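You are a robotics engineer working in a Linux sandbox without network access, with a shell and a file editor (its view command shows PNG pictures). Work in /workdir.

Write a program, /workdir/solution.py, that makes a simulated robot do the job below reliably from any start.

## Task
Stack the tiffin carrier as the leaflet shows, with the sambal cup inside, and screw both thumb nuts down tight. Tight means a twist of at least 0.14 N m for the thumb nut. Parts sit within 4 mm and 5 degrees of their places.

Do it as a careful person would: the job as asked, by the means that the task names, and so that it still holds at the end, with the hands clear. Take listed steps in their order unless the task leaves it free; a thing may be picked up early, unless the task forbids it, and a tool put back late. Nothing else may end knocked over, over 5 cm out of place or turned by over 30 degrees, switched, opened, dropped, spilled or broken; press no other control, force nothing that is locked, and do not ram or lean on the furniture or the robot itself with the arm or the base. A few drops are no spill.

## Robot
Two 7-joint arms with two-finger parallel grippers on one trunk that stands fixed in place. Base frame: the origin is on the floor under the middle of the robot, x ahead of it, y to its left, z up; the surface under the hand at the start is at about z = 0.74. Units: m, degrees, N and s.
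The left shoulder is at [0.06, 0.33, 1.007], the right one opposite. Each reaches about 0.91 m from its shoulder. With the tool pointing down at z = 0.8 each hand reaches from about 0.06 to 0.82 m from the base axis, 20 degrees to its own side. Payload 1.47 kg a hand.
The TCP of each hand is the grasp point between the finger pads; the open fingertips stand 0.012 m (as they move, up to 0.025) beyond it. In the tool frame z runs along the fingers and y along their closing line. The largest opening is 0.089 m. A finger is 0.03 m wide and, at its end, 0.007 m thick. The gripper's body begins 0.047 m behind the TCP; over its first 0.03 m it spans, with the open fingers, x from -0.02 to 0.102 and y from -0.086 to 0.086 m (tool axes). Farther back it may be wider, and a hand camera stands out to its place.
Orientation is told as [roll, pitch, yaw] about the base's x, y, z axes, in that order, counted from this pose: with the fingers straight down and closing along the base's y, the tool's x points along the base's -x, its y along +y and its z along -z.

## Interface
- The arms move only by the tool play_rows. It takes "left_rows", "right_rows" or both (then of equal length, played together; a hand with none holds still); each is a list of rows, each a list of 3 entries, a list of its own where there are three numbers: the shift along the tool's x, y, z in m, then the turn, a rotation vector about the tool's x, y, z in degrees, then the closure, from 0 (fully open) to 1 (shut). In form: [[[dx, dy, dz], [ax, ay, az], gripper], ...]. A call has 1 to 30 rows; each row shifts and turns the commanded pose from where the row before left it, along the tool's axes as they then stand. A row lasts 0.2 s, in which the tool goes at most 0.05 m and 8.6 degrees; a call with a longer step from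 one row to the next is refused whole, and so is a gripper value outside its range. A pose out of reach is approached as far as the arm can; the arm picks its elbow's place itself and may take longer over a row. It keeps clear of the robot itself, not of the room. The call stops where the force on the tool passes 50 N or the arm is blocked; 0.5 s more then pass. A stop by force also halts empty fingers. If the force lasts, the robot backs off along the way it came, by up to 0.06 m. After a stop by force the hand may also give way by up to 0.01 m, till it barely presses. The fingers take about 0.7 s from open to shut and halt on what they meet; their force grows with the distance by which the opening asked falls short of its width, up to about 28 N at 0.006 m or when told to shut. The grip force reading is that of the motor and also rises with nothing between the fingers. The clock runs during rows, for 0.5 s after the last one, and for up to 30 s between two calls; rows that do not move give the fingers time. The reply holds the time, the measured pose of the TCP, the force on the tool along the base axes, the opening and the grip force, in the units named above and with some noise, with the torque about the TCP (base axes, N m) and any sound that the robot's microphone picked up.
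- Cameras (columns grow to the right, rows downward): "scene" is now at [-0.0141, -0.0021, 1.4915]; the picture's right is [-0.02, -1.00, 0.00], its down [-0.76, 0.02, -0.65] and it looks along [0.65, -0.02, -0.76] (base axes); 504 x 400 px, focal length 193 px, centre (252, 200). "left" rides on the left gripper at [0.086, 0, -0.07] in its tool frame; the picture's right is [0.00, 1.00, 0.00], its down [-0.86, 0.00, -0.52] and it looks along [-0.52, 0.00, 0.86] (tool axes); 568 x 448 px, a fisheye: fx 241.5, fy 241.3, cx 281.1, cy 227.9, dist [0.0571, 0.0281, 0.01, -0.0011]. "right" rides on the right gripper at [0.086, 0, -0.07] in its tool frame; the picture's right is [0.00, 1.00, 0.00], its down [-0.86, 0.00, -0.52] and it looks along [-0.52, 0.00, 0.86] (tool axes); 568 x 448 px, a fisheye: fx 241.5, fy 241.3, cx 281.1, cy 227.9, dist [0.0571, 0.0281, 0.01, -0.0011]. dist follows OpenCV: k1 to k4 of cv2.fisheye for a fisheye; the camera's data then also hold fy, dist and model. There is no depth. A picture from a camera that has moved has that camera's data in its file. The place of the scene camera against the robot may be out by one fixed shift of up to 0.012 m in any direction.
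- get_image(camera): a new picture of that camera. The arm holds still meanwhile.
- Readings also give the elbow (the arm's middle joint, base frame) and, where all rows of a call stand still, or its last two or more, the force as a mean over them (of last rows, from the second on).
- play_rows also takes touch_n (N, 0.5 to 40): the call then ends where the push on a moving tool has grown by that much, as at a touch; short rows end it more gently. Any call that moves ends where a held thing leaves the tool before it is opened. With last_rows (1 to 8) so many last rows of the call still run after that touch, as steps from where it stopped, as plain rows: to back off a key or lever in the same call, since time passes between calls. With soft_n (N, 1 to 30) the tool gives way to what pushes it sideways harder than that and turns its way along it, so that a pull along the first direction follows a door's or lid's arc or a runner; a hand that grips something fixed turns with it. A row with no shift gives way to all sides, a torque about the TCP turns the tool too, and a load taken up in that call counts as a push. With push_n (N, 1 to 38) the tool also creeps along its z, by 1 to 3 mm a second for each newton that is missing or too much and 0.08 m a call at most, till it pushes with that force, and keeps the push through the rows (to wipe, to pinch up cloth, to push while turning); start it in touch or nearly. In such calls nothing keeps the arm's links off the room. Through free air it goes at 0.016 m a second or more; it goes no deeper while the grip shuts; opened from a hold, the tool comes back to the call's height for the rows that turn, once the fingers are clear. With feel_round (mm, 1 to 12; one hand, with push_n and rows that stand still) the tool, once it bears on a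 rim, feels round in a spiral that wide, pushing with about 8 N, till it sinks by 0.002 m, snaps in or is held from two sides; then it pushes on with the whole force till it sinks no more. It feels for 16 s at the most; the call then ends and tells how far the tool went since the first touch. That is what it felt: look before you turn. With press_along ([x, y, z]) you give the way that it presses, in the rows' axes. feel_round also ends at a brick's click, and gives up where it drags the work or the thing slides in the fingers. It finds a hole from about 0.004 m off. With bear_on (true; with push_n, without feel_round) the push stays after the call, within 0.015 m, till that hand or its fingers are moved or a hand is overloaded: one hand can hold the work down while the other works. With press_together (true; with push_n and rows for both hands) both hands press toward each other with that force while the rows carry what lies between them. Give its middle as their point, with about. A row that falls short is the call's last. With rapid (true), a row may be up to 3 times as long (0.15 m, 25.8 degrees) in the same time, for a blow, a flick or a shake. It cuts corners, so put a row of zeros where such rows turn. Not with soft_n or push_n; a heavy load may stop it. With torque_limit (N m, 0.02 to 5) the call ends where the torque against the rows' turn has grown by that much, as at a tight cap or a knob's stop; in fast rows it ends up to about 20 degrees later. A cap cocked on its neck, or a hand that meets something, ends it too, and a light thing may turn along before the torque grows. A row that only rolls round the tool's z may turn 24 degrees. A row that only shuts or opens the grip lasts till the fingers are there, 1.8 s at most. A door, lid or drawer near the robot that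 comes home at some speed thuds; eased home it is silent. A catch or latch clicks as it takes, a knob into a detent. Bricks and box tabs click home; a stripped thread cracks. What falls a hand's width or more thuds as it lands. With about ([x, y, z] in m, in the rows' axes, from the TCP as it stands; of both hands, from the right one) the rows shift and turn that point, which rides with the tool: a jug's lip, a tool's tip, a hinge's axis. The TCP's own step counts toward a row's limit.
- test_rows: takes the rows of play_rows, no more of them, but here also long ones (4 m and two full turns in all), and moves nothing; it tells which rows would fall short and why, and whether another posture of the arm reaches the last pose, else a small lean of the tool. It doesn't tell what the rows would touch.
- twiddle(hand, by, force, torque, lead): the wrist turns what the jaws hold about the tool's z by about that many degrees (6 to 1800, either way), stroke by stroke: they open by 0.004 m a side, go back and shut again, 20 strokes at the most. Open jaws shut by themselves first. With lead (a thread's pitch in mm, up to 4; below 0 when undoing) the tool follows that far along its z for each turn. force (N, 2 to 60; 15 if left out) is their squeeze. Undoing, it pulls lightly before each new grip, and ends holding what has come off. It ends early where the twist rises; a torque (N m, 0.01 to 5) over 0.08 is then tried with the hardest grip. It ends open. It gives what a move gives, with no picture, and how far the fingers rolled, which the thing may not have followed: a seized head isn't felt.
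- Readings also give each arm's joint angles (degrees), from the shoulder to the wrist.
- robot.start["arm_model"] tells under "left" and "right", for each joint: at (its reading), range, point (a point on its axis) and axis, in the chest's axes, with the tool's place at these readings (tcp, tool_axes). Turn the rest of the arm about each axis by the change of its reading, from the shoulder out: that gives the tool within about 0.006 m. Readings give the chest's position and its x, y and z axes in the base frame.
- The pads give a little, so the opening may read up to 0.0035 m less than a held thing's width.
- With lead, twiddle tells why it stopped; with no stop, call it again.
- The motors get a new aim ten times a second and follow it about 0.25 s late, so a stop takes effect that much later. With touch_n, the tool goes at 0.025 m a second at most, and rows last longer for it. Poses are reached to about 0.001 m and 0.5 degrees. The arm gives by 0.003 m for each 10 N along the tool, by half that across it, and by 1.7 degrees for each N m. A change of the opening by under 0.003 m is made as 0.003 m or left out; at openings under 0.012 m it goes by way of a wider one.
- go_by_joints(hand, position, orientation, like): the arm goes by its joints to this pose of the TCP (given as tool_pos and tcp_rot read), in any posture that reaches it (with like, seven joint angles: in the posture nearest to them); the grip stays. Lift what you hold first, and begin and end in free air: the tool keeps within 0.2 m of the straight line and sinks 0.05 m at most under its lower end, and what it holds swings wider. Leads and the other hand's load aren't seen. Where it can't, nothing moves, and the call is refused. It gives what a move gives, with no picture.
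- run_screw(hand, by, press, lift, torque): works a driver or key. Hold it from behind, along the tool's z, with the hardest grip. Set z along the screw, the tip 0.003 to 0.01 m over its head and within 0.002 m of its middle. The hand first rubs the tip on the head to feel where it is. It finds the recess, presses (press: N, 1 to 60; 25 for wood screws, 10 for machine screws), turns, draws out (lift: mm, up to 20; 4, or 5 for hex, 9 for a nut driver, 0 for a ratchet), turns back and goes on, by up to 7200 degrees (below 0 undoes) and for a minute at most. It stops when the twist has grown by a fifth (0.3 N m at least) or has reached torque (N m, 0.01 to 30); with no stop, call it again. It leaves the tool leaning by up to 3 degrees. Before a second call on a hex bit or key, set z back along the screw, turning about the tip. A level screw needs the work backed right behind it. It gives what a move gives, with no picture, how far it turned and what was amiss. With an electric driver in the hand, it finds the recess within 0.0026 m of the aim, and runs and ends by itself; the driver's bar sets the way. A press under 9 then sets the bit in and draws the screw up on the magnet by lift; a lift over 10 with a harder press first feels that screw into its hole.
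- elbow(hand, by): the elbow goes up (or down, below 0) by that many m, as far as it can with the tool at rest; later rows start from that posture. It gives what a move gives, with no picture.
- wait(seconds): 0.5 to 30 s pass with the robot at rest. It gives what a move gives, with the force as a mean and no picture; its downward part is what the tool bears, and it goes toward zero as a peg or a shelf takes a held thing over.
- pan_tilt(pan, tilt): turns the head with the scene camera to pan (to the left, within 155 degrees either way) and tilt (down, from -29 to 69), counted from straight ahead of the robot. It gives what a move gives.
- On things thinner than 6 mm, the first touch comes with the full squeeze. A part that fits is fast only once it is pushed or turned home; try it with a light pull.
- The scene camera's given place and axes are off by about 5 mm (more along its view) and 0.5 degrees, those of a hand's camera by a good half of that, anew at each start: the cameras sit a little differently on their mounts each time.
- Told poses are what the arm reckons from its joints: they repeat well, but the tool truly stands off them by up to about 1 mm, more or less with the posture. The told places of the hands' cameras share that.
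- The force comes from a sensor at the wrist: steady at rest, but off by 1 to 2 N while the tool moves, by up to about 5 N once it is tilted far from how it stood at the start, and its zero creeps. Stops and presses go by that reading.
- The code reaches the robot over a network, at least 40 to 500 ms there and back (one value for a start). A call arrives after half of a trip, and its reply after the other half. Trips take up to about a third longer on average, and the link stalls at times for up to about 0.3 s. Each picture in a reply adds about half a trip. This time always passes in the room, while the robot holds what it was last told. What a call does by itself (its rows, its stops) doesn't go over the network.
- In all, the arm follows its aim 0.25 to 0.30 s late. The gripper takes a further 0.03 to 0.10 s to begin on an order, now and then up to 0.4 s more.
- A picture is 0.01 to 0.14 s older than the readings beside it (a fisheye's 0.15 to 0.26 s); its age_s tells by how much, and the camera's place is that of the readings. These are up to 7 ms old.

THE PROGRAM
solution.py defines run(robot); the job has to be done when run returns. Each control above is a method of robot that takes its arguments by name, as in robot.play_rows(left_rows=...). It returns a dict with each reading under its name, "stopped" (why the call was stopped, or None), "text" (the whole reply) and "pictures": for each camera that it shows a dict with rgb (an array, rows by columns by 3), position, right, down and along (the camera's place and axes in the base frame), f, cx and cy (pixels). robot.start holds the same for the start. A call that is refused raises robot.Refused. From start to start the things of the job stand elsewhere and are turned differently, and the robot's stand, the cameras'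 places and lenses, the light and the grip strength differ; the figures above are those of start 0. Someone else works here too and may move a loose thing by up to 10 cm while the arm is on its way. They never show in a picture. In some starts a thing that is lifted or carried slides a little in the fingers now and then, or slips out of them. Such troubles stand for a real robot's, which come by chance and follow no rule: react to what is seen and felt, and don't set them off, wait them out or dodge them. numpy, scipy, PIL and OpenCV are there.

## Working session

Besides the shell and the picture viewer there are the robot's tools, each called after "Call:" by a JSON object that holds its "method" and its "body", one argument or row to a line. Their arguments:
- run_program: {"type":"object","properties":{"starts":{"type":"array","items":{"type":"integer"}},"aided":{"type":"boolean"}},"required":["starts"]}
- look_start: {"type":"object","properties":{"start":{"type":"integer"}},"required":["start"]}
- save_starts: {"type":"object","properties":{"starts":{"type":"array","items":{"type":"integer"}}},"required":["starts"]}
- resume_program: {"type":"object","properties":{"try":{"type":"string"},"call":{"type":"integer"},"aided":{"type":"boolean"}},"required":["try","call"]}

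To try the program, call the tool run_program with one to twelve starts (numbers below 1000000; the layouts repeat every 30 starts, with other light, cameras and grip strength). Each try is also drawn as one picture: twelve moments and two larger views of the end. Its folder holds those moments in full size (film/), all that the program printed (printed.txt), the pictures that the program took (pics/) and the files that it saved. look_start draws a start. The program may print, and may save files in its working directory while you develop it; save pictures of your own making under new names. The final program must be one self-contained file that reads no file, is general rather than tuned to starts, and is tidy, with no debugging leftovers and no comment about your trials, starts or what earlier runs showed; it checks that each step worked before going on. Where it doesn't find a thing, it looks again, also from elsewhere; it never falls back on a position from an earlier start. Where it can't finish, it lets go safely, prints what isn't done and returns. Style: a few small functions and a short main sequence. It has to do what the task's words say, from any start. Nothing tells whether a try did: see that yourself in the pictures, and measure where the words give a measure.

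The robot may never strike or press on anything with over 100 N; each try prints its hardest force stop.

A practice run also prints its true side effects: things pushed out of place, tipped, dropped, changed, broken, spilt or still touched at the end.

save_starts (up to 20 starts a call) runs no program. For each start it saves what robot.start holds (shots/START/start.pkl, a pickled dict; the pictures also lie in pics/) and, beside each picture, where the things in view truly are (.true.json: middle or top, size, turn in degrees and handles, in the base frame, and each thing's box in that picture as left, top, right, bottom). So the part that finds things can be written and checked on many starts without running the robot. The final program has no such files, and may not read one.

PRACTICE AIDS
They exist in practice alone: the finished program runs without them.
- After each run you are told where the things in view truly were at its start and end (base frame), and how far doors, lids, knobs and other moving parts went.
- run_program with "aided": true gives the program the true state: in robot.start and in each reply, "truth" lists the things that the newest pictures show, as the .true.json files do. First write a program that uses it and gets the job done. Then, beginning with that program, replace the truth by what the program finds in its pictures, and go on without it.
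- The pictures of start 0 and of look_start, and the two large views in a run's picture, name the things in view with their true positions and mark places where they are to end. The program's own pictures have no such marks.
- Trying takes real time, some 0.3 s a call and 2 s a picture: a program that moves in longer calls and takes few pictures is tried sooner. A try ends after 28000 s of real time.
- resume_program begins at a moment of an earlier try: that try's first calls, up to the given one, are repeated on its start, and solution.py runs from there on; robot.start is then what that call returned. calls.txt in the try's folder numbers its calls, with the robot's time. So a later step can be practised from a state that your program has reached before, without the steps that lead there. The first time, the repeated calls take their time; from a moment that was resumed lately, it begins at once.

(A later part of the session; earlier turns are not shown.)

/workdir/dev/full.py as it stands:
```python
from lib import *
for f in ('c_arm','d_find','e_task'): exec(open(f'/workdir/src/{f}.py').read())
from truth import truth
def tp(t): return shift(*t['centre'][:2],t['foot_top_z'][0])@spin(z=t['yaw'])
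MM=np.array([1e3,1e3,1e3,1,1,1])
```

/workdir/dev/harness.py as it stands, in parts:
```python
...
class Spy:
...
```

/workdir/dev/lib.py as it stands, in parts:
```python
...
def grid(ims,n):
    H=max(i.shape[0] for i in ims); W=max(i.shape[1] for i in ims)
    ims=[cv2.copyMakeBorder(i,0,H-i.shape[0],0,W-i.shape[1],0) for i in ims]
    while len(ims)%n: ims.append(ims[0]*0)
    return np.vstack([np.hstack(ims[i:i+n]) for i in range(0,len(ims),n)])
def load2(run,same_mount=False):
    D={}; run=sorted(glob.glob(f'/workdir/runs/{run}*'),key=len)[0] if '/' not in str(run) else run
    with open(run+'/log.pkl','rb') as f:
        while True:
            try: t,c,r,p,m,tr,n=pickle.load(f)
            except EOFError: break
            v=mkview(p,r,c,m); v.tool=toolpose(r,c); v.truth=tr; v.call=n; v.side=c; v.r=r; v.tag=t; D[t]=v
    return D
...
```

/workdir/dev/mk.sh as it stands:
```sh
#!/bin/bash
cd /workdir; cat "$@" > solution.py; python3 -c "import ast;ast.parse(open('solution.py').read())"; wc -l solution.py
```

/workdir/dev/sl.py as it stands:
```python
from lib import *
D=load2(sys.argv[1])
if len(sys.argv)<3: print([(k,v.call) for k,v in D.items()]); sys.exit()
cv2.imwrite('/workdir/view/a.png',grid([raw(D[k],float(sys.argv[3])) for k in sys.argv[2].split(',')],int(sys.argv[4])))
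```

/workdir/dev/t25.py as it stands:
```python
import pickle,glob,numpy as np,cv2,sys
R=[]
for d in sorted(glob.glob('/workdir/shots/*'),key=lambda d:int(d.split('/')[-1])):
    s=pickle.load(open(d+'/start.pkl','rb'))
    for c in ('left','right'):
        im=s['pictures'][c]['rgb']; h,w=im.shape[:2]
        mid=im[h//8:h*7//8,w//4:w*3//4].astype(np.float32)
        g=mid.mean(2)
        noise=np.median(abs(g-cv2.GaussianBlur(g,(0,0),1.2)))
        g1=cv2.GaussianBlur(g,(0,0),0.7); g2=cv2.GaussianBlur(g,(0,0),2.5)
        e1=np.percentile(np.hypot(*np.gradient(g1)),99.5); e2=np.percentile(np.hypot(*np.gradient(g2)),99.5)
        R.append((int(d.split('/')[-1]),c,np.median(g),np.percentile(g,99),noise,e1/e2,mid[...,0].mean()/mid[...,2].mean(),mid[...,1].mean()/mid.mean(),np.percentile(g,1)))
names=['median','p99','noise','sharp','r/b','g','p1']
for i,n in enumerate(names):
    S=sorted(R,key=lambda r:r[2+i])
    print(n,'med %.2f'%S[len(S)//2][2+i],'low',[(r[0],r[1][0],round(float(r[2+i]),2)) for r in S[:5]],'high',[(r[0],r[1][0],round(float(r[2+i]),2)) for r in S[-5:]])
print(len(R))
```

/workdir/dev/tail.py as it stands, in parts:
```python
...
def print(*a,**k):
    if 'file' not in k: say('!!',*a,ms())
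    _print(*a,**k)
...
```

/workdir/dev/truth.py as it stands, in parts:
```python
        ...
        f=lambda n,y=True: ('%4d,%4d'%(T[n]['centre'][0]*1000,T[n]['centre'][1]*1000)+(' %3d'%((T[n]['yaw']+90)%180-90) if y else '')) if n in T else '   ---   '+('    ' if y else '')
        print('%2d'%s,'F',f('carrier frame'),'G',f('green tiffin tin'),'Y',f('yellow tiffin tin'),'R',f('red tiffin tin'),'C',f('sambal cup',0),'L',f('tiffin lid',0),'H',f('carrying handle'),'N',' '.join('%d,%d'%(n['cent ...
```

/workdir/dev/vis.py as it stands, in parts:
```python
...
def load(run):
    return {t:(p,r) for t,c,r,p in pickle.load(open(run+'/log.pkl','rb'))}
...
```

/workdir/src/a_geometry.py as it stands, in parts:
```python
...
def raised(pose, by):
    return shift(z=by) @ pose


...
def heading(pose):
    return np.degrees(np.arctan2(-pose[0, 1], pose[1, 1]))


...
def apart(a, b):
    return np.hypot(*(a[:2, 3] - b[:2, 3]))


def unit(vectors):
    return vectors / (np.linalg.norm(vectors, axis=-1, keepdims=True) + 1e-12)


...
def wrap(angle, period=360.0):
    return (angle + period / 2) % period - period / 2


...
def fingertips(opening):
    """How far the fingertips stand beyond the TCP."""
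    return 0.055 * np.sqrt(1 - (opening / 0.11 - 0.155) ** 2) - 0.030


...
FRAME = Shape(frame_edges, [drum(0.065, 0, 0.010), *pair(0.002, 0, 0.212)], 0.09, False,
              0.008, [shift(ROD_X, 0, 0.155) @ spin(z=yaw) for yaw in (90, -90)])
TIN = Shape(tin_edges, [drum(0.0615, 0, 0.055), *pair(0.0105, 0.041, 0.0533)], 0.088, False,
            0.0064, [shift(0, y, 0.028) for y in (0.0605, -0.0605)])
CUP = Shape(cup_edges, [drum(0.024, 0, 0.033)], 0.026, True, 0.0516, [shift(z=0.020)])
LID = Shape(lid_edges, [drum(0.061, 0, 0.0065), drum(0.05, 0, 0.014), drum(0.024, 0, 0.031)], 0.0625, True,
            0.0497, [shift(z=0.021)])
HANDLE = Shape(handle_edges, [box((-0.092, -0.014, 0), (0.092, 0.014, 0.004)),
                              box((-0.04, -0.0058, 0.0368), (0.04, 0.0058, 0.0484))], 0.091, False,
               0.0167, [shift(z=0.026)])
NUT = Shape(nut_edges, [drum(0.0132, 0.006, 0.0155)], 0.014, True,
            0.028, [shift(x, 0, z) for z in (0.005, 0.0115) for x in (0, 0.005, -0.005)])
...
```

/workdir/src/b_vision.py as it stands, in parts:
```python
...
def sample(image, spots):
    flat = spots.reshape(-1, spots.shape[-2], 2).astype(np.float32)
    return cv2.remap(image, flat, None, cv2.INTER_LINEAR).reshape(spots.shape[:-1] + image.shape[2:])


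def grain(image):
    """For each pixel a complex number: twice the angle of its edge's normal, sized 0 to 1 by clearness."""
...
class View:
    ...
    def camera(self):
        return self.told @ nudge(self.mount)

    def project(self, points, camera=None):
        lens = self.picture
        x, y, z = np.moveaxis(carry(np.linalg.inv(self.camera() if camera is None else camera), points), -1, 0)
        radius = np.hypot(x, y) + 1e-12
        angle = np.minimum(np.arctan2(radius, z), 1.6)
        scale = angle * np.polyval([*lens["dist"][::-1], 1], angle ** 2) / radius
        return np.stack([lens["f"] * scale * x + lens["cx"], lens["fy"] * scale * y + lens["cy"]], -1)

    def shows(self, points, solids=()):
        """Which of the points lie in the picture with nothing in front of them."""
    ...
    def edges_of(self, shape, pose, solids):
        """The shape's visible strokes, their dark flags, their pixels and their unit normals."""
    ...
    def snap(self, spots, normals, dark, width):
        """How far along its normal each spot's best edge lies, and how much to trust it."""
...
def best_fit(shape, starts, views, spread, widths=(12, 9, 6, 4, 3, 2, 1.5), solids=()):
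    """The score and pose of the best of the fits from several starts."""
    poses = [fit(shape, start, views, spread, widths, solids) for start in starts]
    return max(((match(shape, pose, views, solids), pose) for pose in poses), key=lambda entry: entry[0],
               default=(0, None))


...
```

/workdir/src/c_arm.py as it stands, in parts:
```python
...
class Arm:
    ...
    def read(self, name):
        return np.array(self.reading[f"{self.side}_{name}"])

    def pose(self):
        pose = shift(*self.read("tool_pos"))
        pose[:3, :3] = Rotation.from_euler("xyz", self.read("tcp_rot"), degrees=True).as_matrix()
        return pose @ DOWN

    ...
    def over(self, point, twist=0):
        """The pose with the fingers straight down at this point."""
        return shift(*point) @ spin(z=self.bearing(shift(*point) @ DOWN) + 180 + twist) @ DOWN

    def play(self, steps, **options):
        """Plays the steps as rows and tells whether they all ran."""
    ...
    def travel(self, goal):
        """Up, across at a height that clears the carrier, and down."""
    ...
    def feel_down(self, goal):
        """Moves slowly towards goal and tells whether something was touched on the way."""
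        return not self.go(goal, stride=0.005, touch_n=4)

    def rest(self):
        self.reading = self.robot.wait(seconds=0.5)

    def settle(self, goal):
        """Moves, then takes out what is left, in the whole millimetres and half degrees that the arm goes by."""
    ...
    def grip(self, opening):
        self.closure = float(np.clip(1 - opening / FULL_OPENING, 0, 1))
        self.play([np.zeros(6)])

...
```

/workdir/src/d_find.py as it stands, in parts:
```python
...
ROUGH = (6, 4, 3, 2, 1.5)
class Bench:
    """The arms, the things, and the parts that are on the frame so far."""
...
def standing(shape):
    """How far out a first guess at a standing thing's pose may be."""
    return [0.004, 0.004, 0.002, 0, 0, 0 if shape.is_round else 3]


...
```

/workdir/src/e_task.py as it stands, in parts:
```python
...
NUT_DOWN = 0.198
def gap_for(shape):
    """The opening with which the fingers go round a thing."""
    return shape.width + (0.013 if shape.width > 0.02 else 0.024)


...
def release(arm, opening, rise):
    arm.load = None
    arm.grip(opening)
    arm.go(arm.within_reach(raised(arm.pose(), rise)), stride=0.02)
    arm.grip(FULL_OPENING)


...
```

Call:
{"method": "save_starts", "body": {
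  "starts": [164,165,166,167,168,169,170,171,172,173,174,175,176,177,178,179,180,181,182,183]
}}

```text
shots/164: start.pkl, pics/000_scene.true.json, pics/000_right.true.json, pics/000_left.true.json
shots/165: start.pkl, pics/000_scene.true.json, pics/000_right.true.json, pics/000_left.true.json
shots/166: start.pkl, pics/000_scene.true.json, pics/000_right.true.json, pics/000_left.true.json
shots/167: start.pkl, pics/000_scene.true.json, pics/000_right.true.json, pics/000_left.true.json
shots/168: start.pkl, pics/000_scene.true.json, pics/000_right.true.json, pics/000_left.true.json
shots/169: start.pkl, pics/000_scene.true.json, pics/000_right.true.json, pics/000_left.true.json
shots/170: start.pkl, pics/000_scene.true.json, pics/000_right.true.json, pics/000_left.true.json
shots/171: start.pkl, pics/000_scene.true.json, pics/000_right.true.json, pics/000_left.true.json
shots/172: start.pkl, pics/000_scene.true.json, pics/000_right.true.json, pics/000_left.true.json
shots/173: start.pkl, pics/000_scene.true.json, pics/000_right.true.json, pics/000_left.true.json
shots/174: start.pkl, pics/000_scene.true.json, pics/000_right.true.json, pics/000_left.true.json
shots/175: start.pkl, pics/000_scene.true.json, pics/000_right.true.json, pics/000_left.true.json
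shots/176: start.pkl, pics/000_scene.true.json, pics/000_right.true.json, pics/000_left.true.json
shots/177: start.pkl, pics/000_scene.true.json, pics/000_right.true.json, pics/000_left.true.json
shots/178: start.pkl, pics/000_scene.true.json, pics/000_right.true.json, pics/000_left.true.json
shots/179: start.pkl, pics/000_scene.true.json, pics/000_right.true.json, pics/000_left.true.json
shots/180: start.pkl, pics/000_scene.true.json, pics/000_right.true.json, pics/000_left.true.json
shots/181: start.pkl, pics/000_scene.true.json, pics/000_right.true.json, pics/000_left.true.json
shots/182: start.pkl, pics/000_scene.true.json, pics/000_right.true.json, pics/000_left.true.json
shots/183: start.pkl, pics/000_scene.true.json, pics/000_right.true.json, pics/000_left.true.json
```

Call:
{"method": "save_starts", "body": {
  "starts": [184,185,186,187,188,189,190,191,192,193,194,195,196,197,198,199,30,31,32,34]
}}

```text
shots/184: start.pkl, pics/000_scene.true.json, pics/000_right.true.json, pics/000_left.true.json
shots/185: start.pkl, pics/000_scene.true.json, pics/000_right.true.json, pics/000_left.true.json
shots/186: start.pkl, pics/000_scene.true.json, pics/000_right.true.json, pics/000_left.true.json
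shots/187: start.pkl, pics/000_scene.true.json, pics/000_right.true.json, pics/000_left.true.json
shots/188: start.pkl, pics/000_scene.true.json, pics/000_right.true.json, pics/000_left.true.json
shots/189: start.pkl, pics/000_scene.true.json, pics/000_right.true.json, pics/000_left.true.json
shots/190: start.pkl, pics/000_scene.true.json, pics/000_right.true.json, pics/000_left.true.json
shots/191: start.pkl, pics/000_scene.true.json, pics/000_right.true.json, pics/000_left.true.json
shots/192: start.pkl, pics/000_scene.true.json, pics/000_right.true.json, pics/000_left.true.json
shots/193: start.pkl, pics/000_scene.true.json, pics/000_right.true.json, pics/000_left.true.json
shots/194: start.pkl, pics/000_scene.true.json, pics/000_right.true.json, pics/000_left.true.json
shots/195: start.pkl, pics/000_scene.true.json, pics/000_right.true.json, pics/000_left.true.json
shots/196: start.pkl, pics/000_scene.true.json, pics/000_right.true.json, pics/000_left.true.json
shots/197: start.pkl, pics/000_scene.true.json, pics/000_right.true.json, pics/000_left.true.json
shots/198: start.pkl, pics/000_scene.true.json, pics/000_right.true.json, pics/000_left.true.json
shots/199: start.pkl, pics/000_scene.true.json, pics/000_right.true.json, pics/000_left.true.json
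shots/30: start.pkl, pics/000_scene.true.json, pics/000_right.true.json, pics/000_left.true.json
shots/31: start.pkl, pics/000_scene.true.json, pics/000_right.true.json, pics/000_left.true.json
shots/32: start.pkl, pics/000_scene.true.json, pics/000_right.true.json, pics/000_left.true.json
shots/34: start.pkl, pics/000_scene.true.json, pics/000_right.true.json, pics/000_left.true.json
```

```bash
cd /workdir && python3 dev/t25.py
```

```text
median med 88.67 low [(15, 'r', 63.67), (65, 'l', 64.0), (68, 'r', 64.0), (165, 'l', 64.0), (117, 'l', 64.33)] high [(164, 'r', 124.0), (114, 'r', 125.33), (137, 'r', 135.67), (163, 'r', 137.67), (43, 'l', 229.67)]
p99 med 201.67 low [(68, 'r', 146.33), (65, 'l', 147.33), (8, 'l', 157.0), (165, 'l', 157.67), (77, 'r', 158.0)] high [(160, 'r', 251.67), (92, 'l', 252.0), (30, 'l', 253.33), (0, 'r', 253.67), (43, 'l', 255.0)]
noise med 1.21 low [(113, 'r', 0.69), (122, 'l', 0.75), (22, 'l', 0.75), (28, 'r', 0.75), (117, 'l', 0.76)] high [(172, 'l', 1.96), (154, 'r', 1.96), (5, 'r', 1.98), (74, 'r', 2.0), (93, 'r', 2.05)]
sharp med 2.29 low [(92, 'r', 1.78), (105, 'r', 1.81), (130, 'l', 1.84), (118, 'r', 1.84), (113, 'r', 1.86)] high [(63, 'l', 2.82), (112, 'l', 2.83), (134, 'l', 2.88), (110, 'l', 2.89), (20, 'l', 2.9)]
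r/b med 1.26 low [(87, 'r', 0.91), (148, 'r', 0.95), (85, 'r', 0.97), (185, 'r', 1.02), (120, 'r', 1.03)] high [(172, 'r', 1.55), (157, 'l', 1.58), (182, 'r', 1.59), (24, 'l', 1.64), (153, 'r', 1.67)]
g med 1.05 low [(71, 'r', 1.01), (111, 'r', 1.02), (143, 'r', 1.02), (164, 'r', 1.02), (9, 'r', 1.02)] high [(8, 'l', 1.09), (159, 'l', 1.09), (145, 'l', 1.1), (137, 'r', 1.1), (106, 'l', 1.11)]
p1 med 10.67 low [(15, 'r', 3.67), (68, 'r', 4.33), (28, 'r', 5.0), (192, 'r', 5.0), (181, 'r', 5.33)] high [(114, 'r', 18.33), (16, 'l', 18.67), (30, 'l', 18.67), (92, 'l', 23.0), (43, 'l', 55.0)]
340
```

```bash
cd /workdir/dev && python3 sl.py 016_start43 0search,2search,34take,33insp 1.3 2
```

```text
(no output)
```

View /workdir/view/a.png

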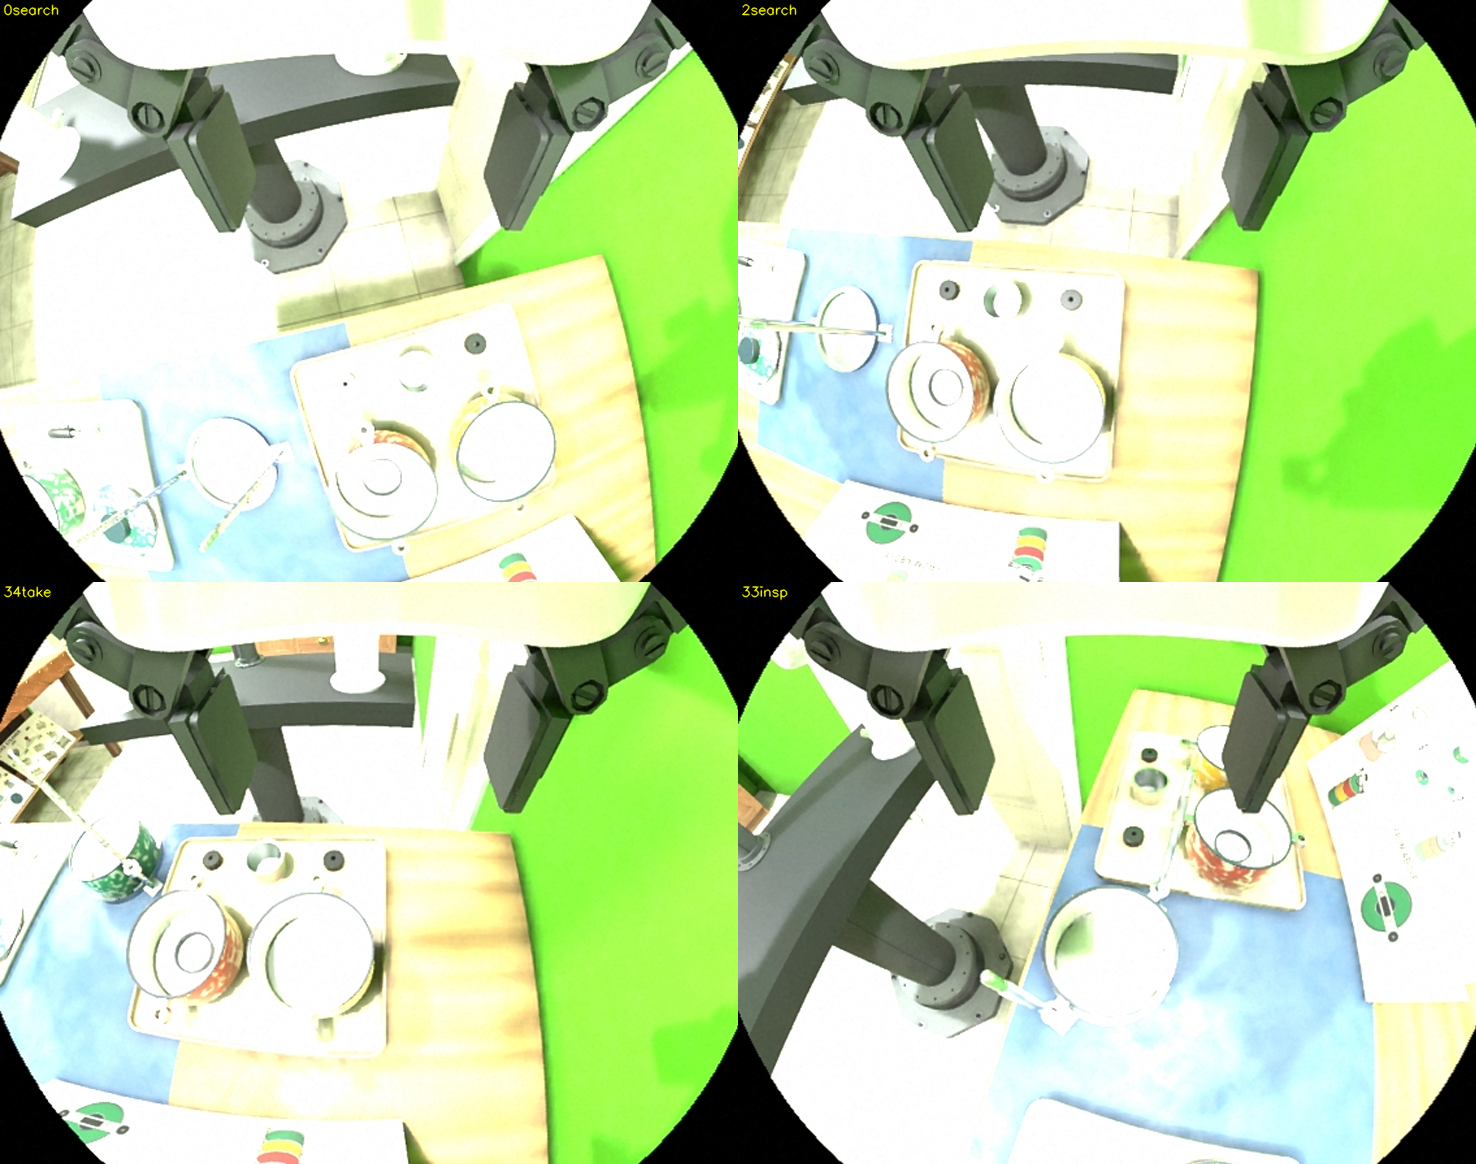

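```bash
cd /workdir/dev && cat truth.py; cat > t26.py <<'E'
from full import *
SH={'green':TIN,'yellow':TIN,'red':TIN,'sambal':CUP,'tiffin lid':LID,'carrying':HANDLE,'thumb':NUT,'carrier frame':FRAME}
def marks(shape,pose,view):
    _, dark, spots, normals = view.edges_of(shape, pose, ())
    if not len(spots): return None
    column, row = np.round(spots).astype(int).T
    agree = (view.grain[row, column] * (normals @ [1, -1j]) ** 2).real
    offset, trust = view.snap(spots, normals, dark, 2)
    m=np.where((abs(offset) < 1.2) & (trust > 0), agree, np.minimum(agree, 0))
    blank=cv2.erode(view.image.min(2),np.ones((3,3)))[row,column]>245
    return m,blank,agree,offset,dark
D=load2('016_start43')
for k,v in D.items():
    if v.side!='left' or v.call>151 and 'take' not in k: continue
    v.mount=np.array([-2.75,-2.15,8.67,-.65,.42,.36])/MM
    o=[]
    for t in v.truth:
        sh=next((s for n,s in SH.items() if t['name'].startswith(n)),None)
        if sh is None or t['centre'][1]<-0.05: continue
        s,p=best_fit(sh,[tp(t)],[v],standing(sh),ROUGH)
        r=marks(sh,p,v)
        if r is None: continue
        m,b,a,off,d=r
        o.append('%s %.2f/%.2f(%d%%) e%.1f'%(t['name'][:5],s,m[~b].sum()/max((~b).sum(),40),100*b.mean(),apart(p,tp(t))*1e3))
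    print(k,' | '.join(o))
E
python3 t26.py
```

```text
import json,glob,pickle
def truth(s):
    T={}; 
    for f in sorted(glob.glob(f'/workdir/shots/{s}/pics/*.true.json')):
        for t in json.load(open(f))['things']:
            n=t['name']
            if n=='thumb nut':
                L=T.setdefault('nuts',[])
                if not any(abs(t['centre'][0]-o['centre'][0])+abs(t['centre'][1]-o['centre'][1])<.005 for o in L): L.append(t)
            else: T[n]=t
    return T
if __name__=='__main__':
    for s in range(30):
        T=truth(s); st=pickle.load(open(f'/workdir/shots/{s}/start.pkl','rb'))
        f=lambda n,y=True: ('%4d,%4d'%(T[n]['centre'][0]*1000,T[n]['centre'][1]*1000)+(' %3d'%((T[n]['yaw']+90)%180-90) if y else '')) if n in T else '   ---   '+('    ' if y else '')
        print('%2d'%s,'F',f('carrier frame'),'G',f('green tiffin tin'),'Y',f('yellow tiffin tin'),'R',f('red tiffin tin'),'C',f('sambal cup',0),'L',f('tiffin lid',0),'H',f('carrying handle'),'N',' '.join('%d,%d'%(n['centre'][0]*1000,n['centre'][1]*1000) for n in T.get('nuts',[])),'| bt',f('beige tray'))
0search carri 0.47/0.58(18%) e3.1 | yello 0.71/0.73(1%) e1.0 | red t 0.49/0.57(12%) e4.2 | samba 0.22/0.42(44%) e4.6 | thumb 0.74/0.74(0%) e1.4 | thumb 0.15/0.32(58%) e0.5
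2search carri 0.60/0.67(10%) e2.3 | yello 0.39/0.59(33%) e2.9 | red t 0.61/0.68(9%) e4.7 | samba 0.32/0.46(28%) e4.7 | thumb 0.87/0.87(0%) e1.7 | thumb 0.79/0.79(0%) e0.9
4search carri 0.34/0.51(32%) e3.1 | yello 0.71/0.71(0%) e0.6 | red t 0.56/0.62(10%) e1.4 | samba 0.21/0.42(47%) e1.3 | thumb 0.75/0.75(0%) e1.6 | thumb 0.80/0.80(0%) e0.5
6search carri 0.53/0.60(10%) e3.2 | yello 0.69/0.71(2%) e2.1 | red t 0.68/0.71(4%) e4.1 | samba 0.29/0.45(31%) e5.7 | thumb 0.57/0.67(14%) e1.3 | thumb 0.78/0.78(0%) e1.9
8search carri 0.53/0.62(12%) e3.2 | yello 0.53/0.69(21%) e1.9 | red t 0.12/0.27(54%) e6.5 | samba 0.18/0.40(54%) e5.3 | thumb 0.75/0.75(0%) e1.9 | thumb 0.83/0.83(0%) e1.8
10search carri 0.48/0.57(14%) e3.3 | yello 0.72/0.75(4%) e0.7 | red t 0.56/0.61(7%) e4.0 | samba 0.16/0.42(59%) e5.0 | thumb 0.80/0.80(0%) e1.0 | thumb 0.25/0.49(51%) e0.9
12search carri 0.60/0.67(9%) e2.8 | yello 0.45/0.64(28%) e2.9 | red t 0.64/0.70(7%) e5.0 | samba 0.35/0.51(27%) e4.8 | thumb 0.87/0.87(0%) e1.9 | thumb 0.79/0.79(0%) e1.6
14search carri 0.36/0.53(30%) e2.6 | yello 0.72/0.72(0%) e0.4 | red t 0.62/0.67(7%) e1.5 | samba 0.34/0.48(28%) e1.4 | thumb 0.74/0.74(0%) e1.9 | thumb 0.77/0.77(0%) e0.6
16search carri 0.51/0.58(11%) e3.4 | yello 0.68/0.70(2%) e2.3 | red t 0.64/0.68(5%) e4.5 | samba 0.23/0.36(31%) e5.9 | thumb 0.58/0.67(12%) e1.6 | thumb 0.76/0.76(0%) e1.9
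18take carri 0.51/0.65(22%) e1.6 | yello 0.79/0.79(0%) e0.9 | red t 0.65/0.78(14%) e0.3 | samba 0.46/0.53(16%) e3.6 | thumb 0.74/0.74(0%) e2.7 | thumb 0.79/0.79(0%) e0.9
19take carri 0.62/0.75(17%) e1.0 | yello 0.79/0.79(0%) e0.9 | red t 0.72/0.79(8%) e0.5 | samba 0.60/0.60(0%) e2.2 | thumb 0.72/0.72(0%) e2.9 | thumb 0.81/0.81(0%) e0.7
20cal carri 0.44/0.61(30%) e1.0 | yello 0.67/0.67(0%) e3.9 | red t 0.57/0.57(0%) e1.7 | samba 0.59/0.59(0%) e0.6 | thumb 0.34/0.34(0%) e1.0 | thumb 0.76/0.76(0%) e0.8
21cal carri 0.50/0.60(17%) e0.7 | yello 0.73/0.73(0%) e0.6 | red t 0.73/0.73(0%) e0.5 | samba 0.46/0.46(0%) e1.2 | thumb 0.65/0.65(0%) e2.0 | thumb 0.27/0.27(0%) e1.6
22cal carri 0.54/0.77(30%) e0.7 | red t 0.36/0.49(23%) e2.2 | samba 0.19/0.22(37%) e3.3 | thumb 0.74/0.74(0%) e2.1
32insp carri 0.30/0.48(32%) e0.9 | green 0.40/0.50(18%) e1.0 | yello 0.73/0.73(0%) e3.6 | red t 0.68/0.78(11%) e1.7 | samba 0.48/0.48(0%) e3.1 | thumb 0.75/0.75(0%) e4.5 | thumb 0.81/0.81(0%) e1.5
33insp carri 0.28/0.43(32%) e0.9 | green 0.42/0.56(22%) e1.5 | yello 0.69/0.69(0%) e1.3 | red t 0.59/0.59(0%) e0.4 | samba 0.53/0.53(0%) e0.4 | thumb 0.64/0.64(0%) e1.6 | thumb 0.78/0.78(0%) e0.1
34take carri 0.24/0.32(20%) e2.7 | green 0.22/0.31(23%) e6.7 | yello 0.38/0.63(37%) e3.0 | red t 0.52/0.65(18%) e4.4 | samba 0.40/0.42(3%) e2.6 | thumb 0.79/0.79(0%) e1.2 | thumb 0.76/0.76(0%) e1.4
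```

```bash
cd /workdir && ls runs/016_start55 runs/016_start55/film; grep -hoiE "(sound|heard|microphone)[^|]*" runs/016*/trace.txt | sort | uniq -c | sort -rn | head; grep -A1 twiddle runs/016_start55/trace.txt | cut -c1-420 | tail -12; tail -5 runs/016_start55/calls.txt; for r in runs/016*; do grep -c "took frame" $r/dev.txt; done
```

```text
runs/016_start55:
calls.txt
dev.txt
film
film.png
log.pkl
pics
printed.txt
solution.py
trace.txt

runs/016_start55/film:
00_0s.png
01_58s.png
02_84s.png
03_119s.png
04_155s.png
05_219s.png
06_273s.png
07_379s.png
08_477s.png
09_723s.png
10_877s.png
11_1016s.png
--
445 twiddle l n=0 {'hand': 'left', 'by': 720, 'lead': 1.0, 'torque': 0.25, 'force': 15} t=876.6 p=[0.608, -0.0023, 0.9735] r=[-0.7, -0.2, 97.8] F=[0.3, 0.9, 0.4] T=[-0.16, 0.05, 0.03] o=0.0419 g=0.0 J=[23.9, 35.7, 11.9, 66.8, -7.7, 77.8, -47.0] e=[0.25, 0.2342, 1.215] 
      | fingers rolled: 720.0 | strokes: 6
--
448 twiddle l n=0 {'hand': 'left', 'by': 720, 'lead': 1.0, 'torque': 0.25, 'force': 15} t=929.1 p=[0.6088, -0.0026, 0.9702] r=[-0.2, -0.8, 97.8] F=[0.5, 0.8, 0.4] T=[-0.15, 0.09, 0.03] o=0.0419 g=0.0 J=[22.5, 37.1, 14.5, 65.3, -9.6, 79.0, -46.2] e=[0.2561, 0.235, 1.2101] 
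      | fingers rolled: 720.0 | strokes: 6
--
452 twiddle l n=0 {'hand': 'left', 'by': 720, 'lead': 1.0, 'torque': 0.25, 'force': 15} t=984.0 p=[0.6096, -0.0035, 0.969] r=[-1.2, -0.4, 98.5] F=[0.7, 0.5, 0.4] T=[-0.1, 0.12, 0.02] o=0.0419 g=0.1 J=[21.9, 36.3, 15.3, 67.1, -10.3, 77.2, -44.9] e=[0.2539, 0.2371, 1.2129] 
      | fingers rolled: 720.0 | strokes: 6
--
456 twiddle l n=0 {'hand': 'left', 'by': 720, 'lead': 1.0, 'torque': 0.25, 'force': 15} t=998.7 p=[0.6098, -0.0037, 0.9675] r=[0.0, 0.0, 84.3] F=[0.4, 0.9, 0.4] T=[-0.16, 0.08, 0.02] o=0.0416 g=0.0 J=[20.1, 37.5, 17.9, 65.8, -11.0, 78.4, -58.9] e=[0.2588, 0.2398, 1.2089] the twist at the wrist rose to the torque asked for
      | fingers rolled: 10.0 | strokes: 2 | stopped: the twist at the wrist rose to the torque asked for
463 1005.1 s get_image
464 1008.3 s play_rows
465 1009.4 s wait
466 1009.5 s get_image
467 1016.3 s go_by_joints
1
1
1
1
1
1
1
1
```

View /workdir/runs/016_start55/film.png

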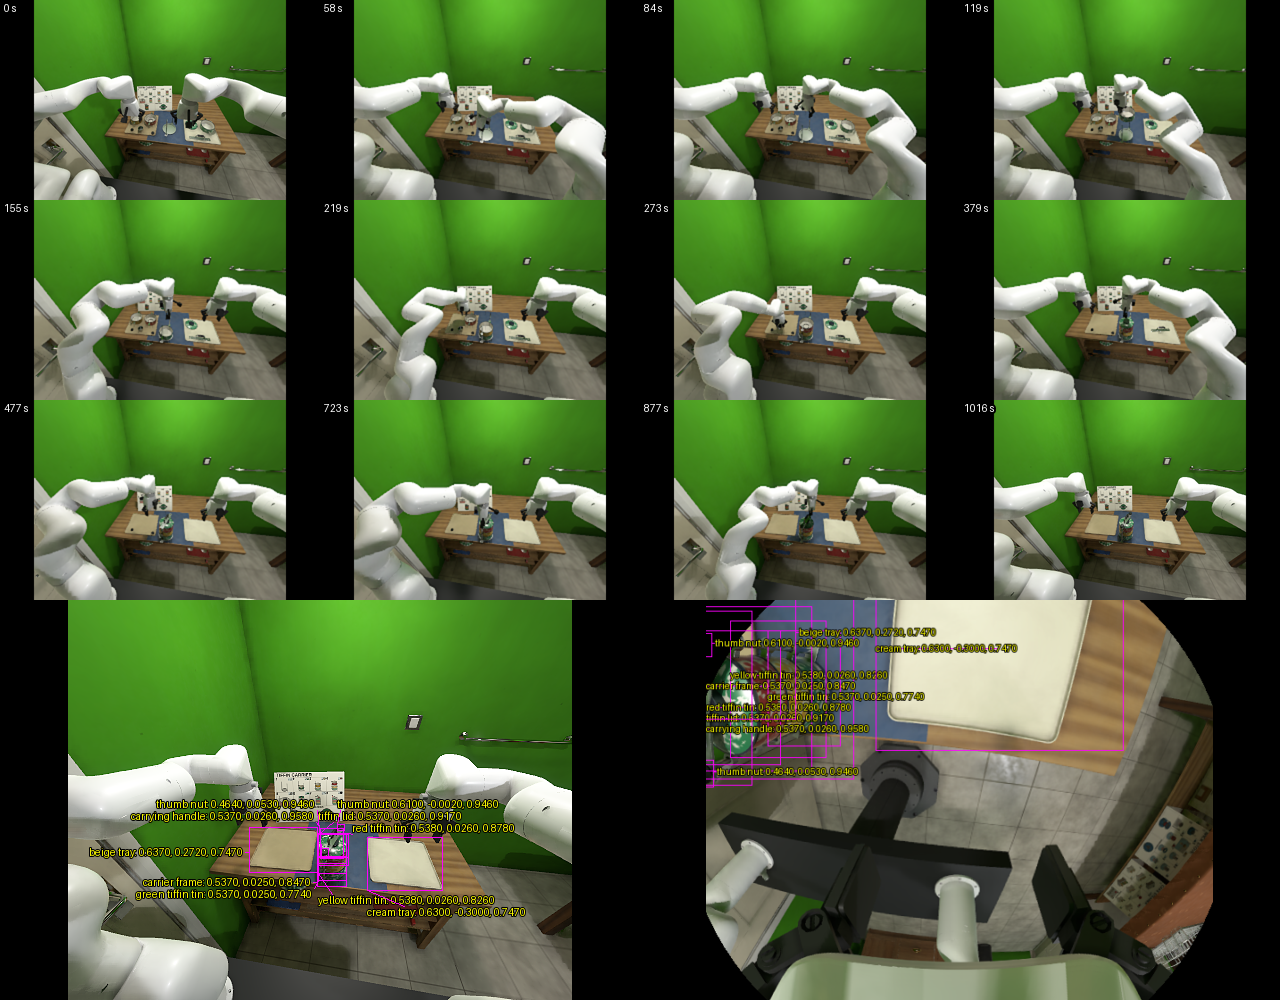

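```bash
cd /workdir/dev && ls ../runs | tr '\n' ' '; python3 - <<'E'
from lib import *
import json
print([t['name'] for t in json.load(open('/workdir/shots/3/pics/000_scene.true.json'))['things']])
E
```

```text
003_start0 004_start0 005_start0 006_start0 007_start0 008_start0 009_start0 010_start0 011_start1 011_start21 011_start6 012_start1 012_start21 012_start6 013_start2 013_start21 013_start28 013_start6 014_start12 014_start17 014_start2 014_start28 015_start33 015_start36 015_start38 015_start41 015_start51 015_start54 015_start55 015_start58 016_start33 016_start38 016_start40 016_start43 016_start54 016_start55 016_start57 016_start58 ['carrier frame', 'green tiffin tin', 'yellow tiffin tin', 'red tiffin tin', 'sambal cup', 'tiffin lid', 'carrying handle', 'thumb nut', 'thumb nut', 'beige tray', 'cream tray']
```

```bash
cd /workdir/dev && cat > t27.py <<'E'
from lib import *
ims=[]
for run in ['013_start2','013_start21','013_start28','013_start6','014_start12','014_start17','015_start36','015_start41','015_start51','016_start33','016_start38','016_start40','016_start54','016_start55','016_start57','016_start58']:
    D=load2(run); tr=next(v.truth for v in D.values() if v.truth and sum('tray' in t['name'] for t in v.truth)==2)
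    T=[t for t in tr if 'tray' in t['name']]; mid=np.mean([t['centre'] for t in T],0); d=np.subtract(T[0]['centre'],T[1]['centre']); d=unit(d*np.sign(d[1])); f=np.array([d[1],-d[0],0])
    best=None
    u,w=np.meshgrid(np.linspace(.45,-.25,420),np.linspace(.36,0,216))
    pts=mid+f*0.24+u[...,None]*d+w[...,None]*np.array([0.15,0,1.])
    for v in D.values():
        c=v.shows(pts[::8,::8]).mean()/np.linalg.norm(v.camera()[:3,3]-pts[108,210])**.5
        if best is None or c>best[0]: best=(c,v)
    v=best[1]; im=np.ascontiguousarray(sample(v.picture['rgb'],v.project(pts))[...,::-1]); cv2.putText(im,run,(3,14),0,.45,(0,255,255),1); ims.append(im)
cv2.imwrite('/workdir/view/a.png',grid(ims,4))
E
python3 t27.py
```

```text
(no output)
```

View /workdir/view/a.png

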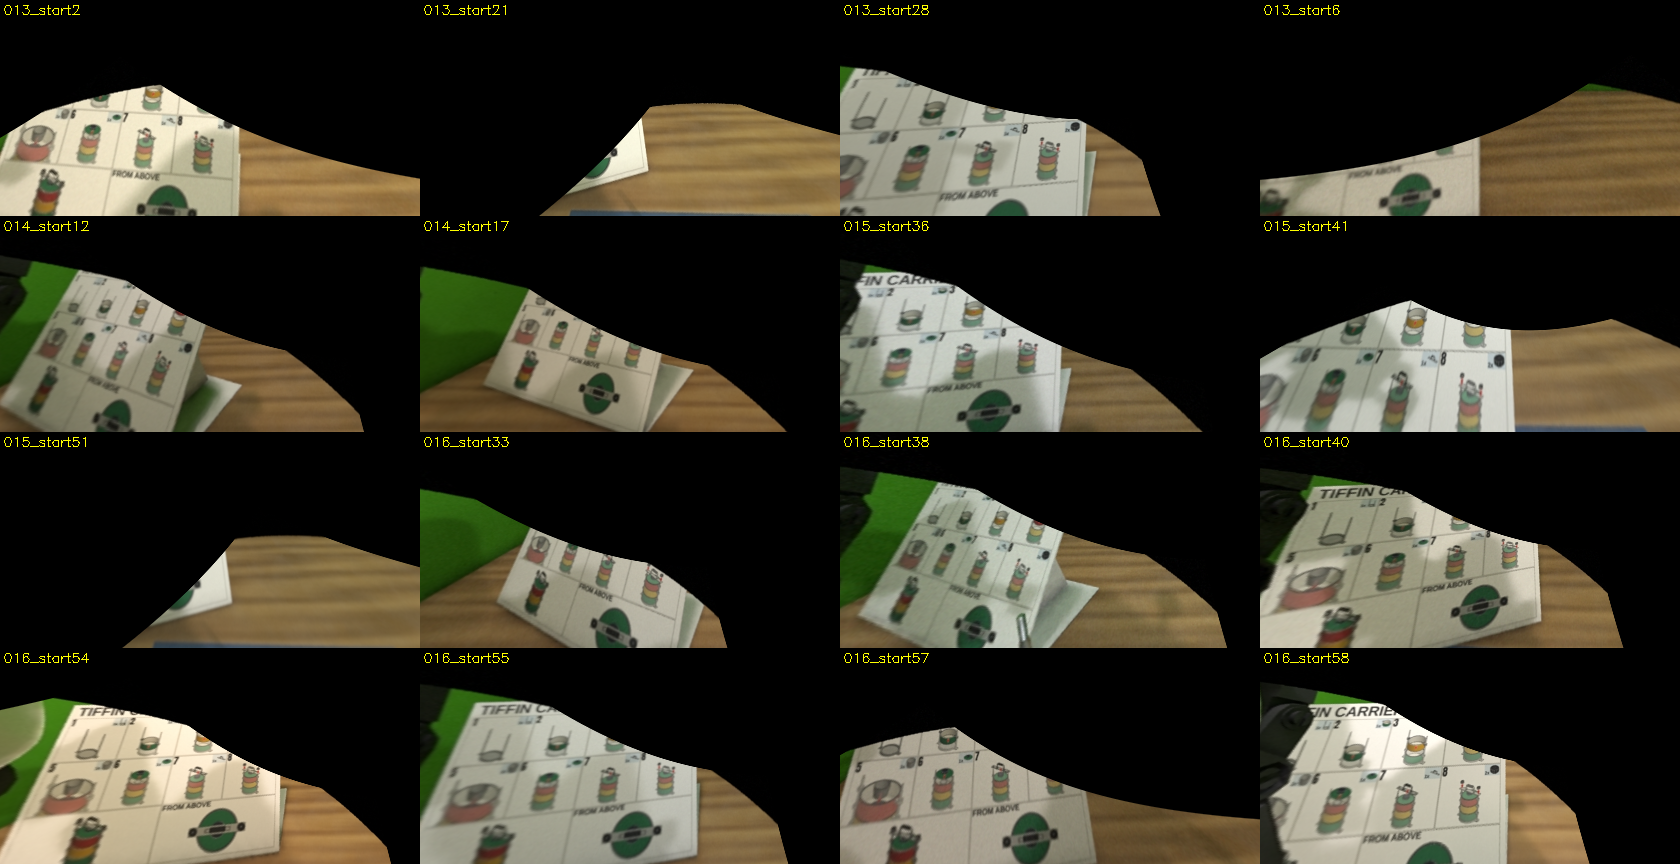

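```bash
cd /workdir && cat > dev/e9.py <<'E'
def run(robot):
    robot=SPY[0]=Spy(robot)
    b=Bench(robot); a=b.arms[0]
    for xy in ((0.464,0.053),(0.610,-0.002)):
        g=a.over((*xy,0.740+NUT_DOWN+0.005+fingertips(NUT.width)))
        a.travel(raised(g,0.04)); a.grip(gap_for(NUT)); a.settle(raised(g,0.04)); print('touch',a.feel_down(g)); a.grip(0); a.rest()
        def nut():
            r=robot.get_image(camera='left'); return [(t['centre'],t.get('yaw')) for t in r.get('truth') or [] if t['name'].startswith('thumb')]
        T0=a.read('wrist_torque')[2]; y0=heading(a.pose()); print('nut',xy,a.read('opening'),nut())
        for sgn,n in ((1,4),(-1,14)):
            o=[]
            for i in range(n):
                a.play([[0,0,0,0,0,sgn*0.5],[0]*6,[0]*6]); a.rest()
                o.append((round(float(wrap(heading(a.pose())-y0)),1),round(float(a.read('wrist_torque')[2]-T0),2)))
                if sgn>0 and abs(o[-1][1])>.2: break
            print('tighten' if sgn>0 else 'loosen',o,nut())
        release(a,gap_for(NUT),0.04)
E
dev/mk.sh src/*.py dev/harness.py dev/e9.py
```

```text
1096 solution.py
```

Call:
{"method": "resume_program", "body": {
  "try": "016_start55",
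  "call": 467,
  "aided": true
}}

```text
start 55: the program crashed; ended at 1016 s after 0 calls; force stops 0; side effects: none; picture: runs/024_start55/film.png
truly, at the start (base frame, m): carrier frame middle [0.607, -0.005, 0.847], turned 161.0 degrees; green tiffin tin middle [0.66, -0.368, 0.773], turned 0.0 degrees; yellow tiffin tin middle [0.67, 0.348, 0.773], turned 2.0 degrees; red tiffin tin middle [0.674, 0.198, 0.773], turned 2.0 degrees; sambal cup middle [0.552, 0.269, 0.761], turned -178.0 degrees; tiffin lid middle [0.685, -0.225, 0.76], turned 180.0 degrees; carrying handle middle [0.535, -0.28, 0.769], turned -90.0 degrees; thumb nut middle [0.54, 0.354, 0.752], turned -178.0 degrees; thumb nut middle [0.531, 0.147, 0.752], turned -175.0 degrees; beige tray middle [0.637, 0.272, 0.747], turned -88.0 degrees
truly, at the end (base frame, m): carrier frame middle [0.537, 0.025, 0.847], turned 160.0 degrees; green tiffin tin middle [0.537, 0.025, 0.774], turned -20.0 degrees; yellow tiffin tin middle [0.538, 0.026, 0.826], turned -20.0 degrees; red tiffin tin middle [0.538, 0.026, 0.878], turned -20.0 degrees; sambal cup middle [0.538, 0.025, 0.874], turned 130.0 degrees; tiffin lid middle [0.537, 0.026, 0.917], turned -170.0 degrees; carrying handle middle [0.537, 0.026, 0.958], turned -20.0 degrees; thumb nut middle [0.61, -0.002, 0.946], turned 160.0 degrees; thumb nut middle [0.464, 0.053, 0.946], turned 73.0 degrees; cream tray middle [0.63, -0.3, 0.747], turned -90.0 degrees; beige tray middle [0.637, 0.272, 0.747], turned -88.0 degrees
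Traceback (most recent call last):
  File "solution.py", line 1081, in run
    robot=SPY[0]=Spy(robot)
          ^^^
NameError: name 'SPY' is not defined. Did you mean: 'Spy'?
```

```bash
cd /workdir && sed -i 's/robot=SPY\[0\]=Spy(robot)/robot=Spy(robot)/' dev/e9.py && dev/mk.sh src/*.py dev/harness.py dev/e9.py
```

```text
1096 solution.py
```

Call:
{"method": "resume_program", "body": {
  "try": "016_start55",
  "call": 467,
  "aided": true
}}

```text
start 55: the program ran to its end; ended at 1127 s after 99 calls; force stops 0; side effects: none; picture: runs/025_start55/film.png
truly, at the start (base frame, m): carrier frame middle [0.607, -0.005, 0.847], turned 161.0 degrees; green tiffin tin middle [0.66, -0.368, 0.773], turned 0.0 degrees; yellow tiffin tin middle [0.67, 0.348, 0.773], turned 2.0 degrees; red tiffin tin middle [0.674, 0.198, 0.773], turned 2.0 degrees; sambal cup middle [0.552, 0.269, 0.761], turned -178.0 degrees; tiffin lid middle [0.685, -0.225, 0.76], turned 180.0 degrees; carrying handle middle [0.535, -0.28, 0.769], turned -90.0 degrees; thumb nut middle [0.54, 0.354, 0.752], turned -178.0 degrees; thumb nut middle [0.531, 0.147, 0.752], turned -175.0 degrees; beige tray middle [0.637, 0.272, 0.747], turned -88.0 degrees
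truly, at the end (base frame, m): carrier frame middle [0.537, 0.025, 0.847], turned 160.0 degrees; green tiffin tin middle [0.537, 0.025, 0.774], turned -20.0 degrees; yellow tiffin tin middle [0.538, 0.026, 0.826], turned -20.0 degrees; red tiffin tin middle [0.538, 0.026, 0.878], turned -20.0 degrees; tiffin lid middle [0.537, 0.026, 0.917], turned -170.0 degrees; carrying handle middle [0.537, 0.027, 0.958], turned -20.0 degrees; thumb nut middle [0.61, -0.002, 0.946], turned 164.0 degrees; thumb nut middle [0.464, 0.053, 0.946], turned 74.0 degrees; cream tray middle [0.63, -0.3, 0.747], turned -90.0 degrees; beige tray middle [0.637, 0.272, 0.747], turned -88.0 degrees; tiffin leaflet middle [0.95, 0.198, 0.873], turned -80.0 degrees
touch False
nut (0.464, 0.053) 0.0272 [([0.61, -0.002, 0.946], 159.0), ([0.464, 0.053, 0.946], 72.0)]
tighten [(-0.3, 0.04), (-0.6, 0.14), (-1.2, 0.23)] [([0.61, -0.002, 0.946], 159.0), ([0.464, 0.053, 0.946], 72.0)]
loosen [(-1.0, 0.03), (-0.6, -0.1), (-0.0, -0.04), (0.4, -0.13), (0.8, -0.11), (1.2, -0.15), (1.4, -0.22), (2.1, -0.26), (2.5, -0.26), (3.2, -0.27), (3.2, -0.24), (3.9, -0.27), (4.7, -0.24), (5.0, -0.22)] [([0.61, -0.002, 0.946], 159.0), ([0.464, 0.053, 0.946], 74.0)]
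touch False
nut (0.61, -0.002) 0.0275 [([0.61, -0.002, 0.946], 160.0), ([0.464, 0.053, 0.946], 74.0)]
tighten [(-0.4, 0.0), (-0.9, -0.04), (-1.5, -0.01), (-2.1, -0.01)] [([0.61, -0.002, 0.946], 160.0), ([0.464, 0.053, 0.946], 74.0)]
loosen [(-1.9, -0.16), (-1.3, -0.08), (-0.9, -0.14), (-0.1, -0.15), (0.2, -0.16), (0.3, -0.23), (1.1, -0.24), (1.7, -0.24), (2.3, -0.23), (2.3, -0.22), (2.9, -0.24), (3.5, -0.24), (4.1, -0.23), (4.7, -0.24)] [([0.61, -0.002, 0.946], 165.0), ([0.464, 0.053, 0.946], 74.0)]
```

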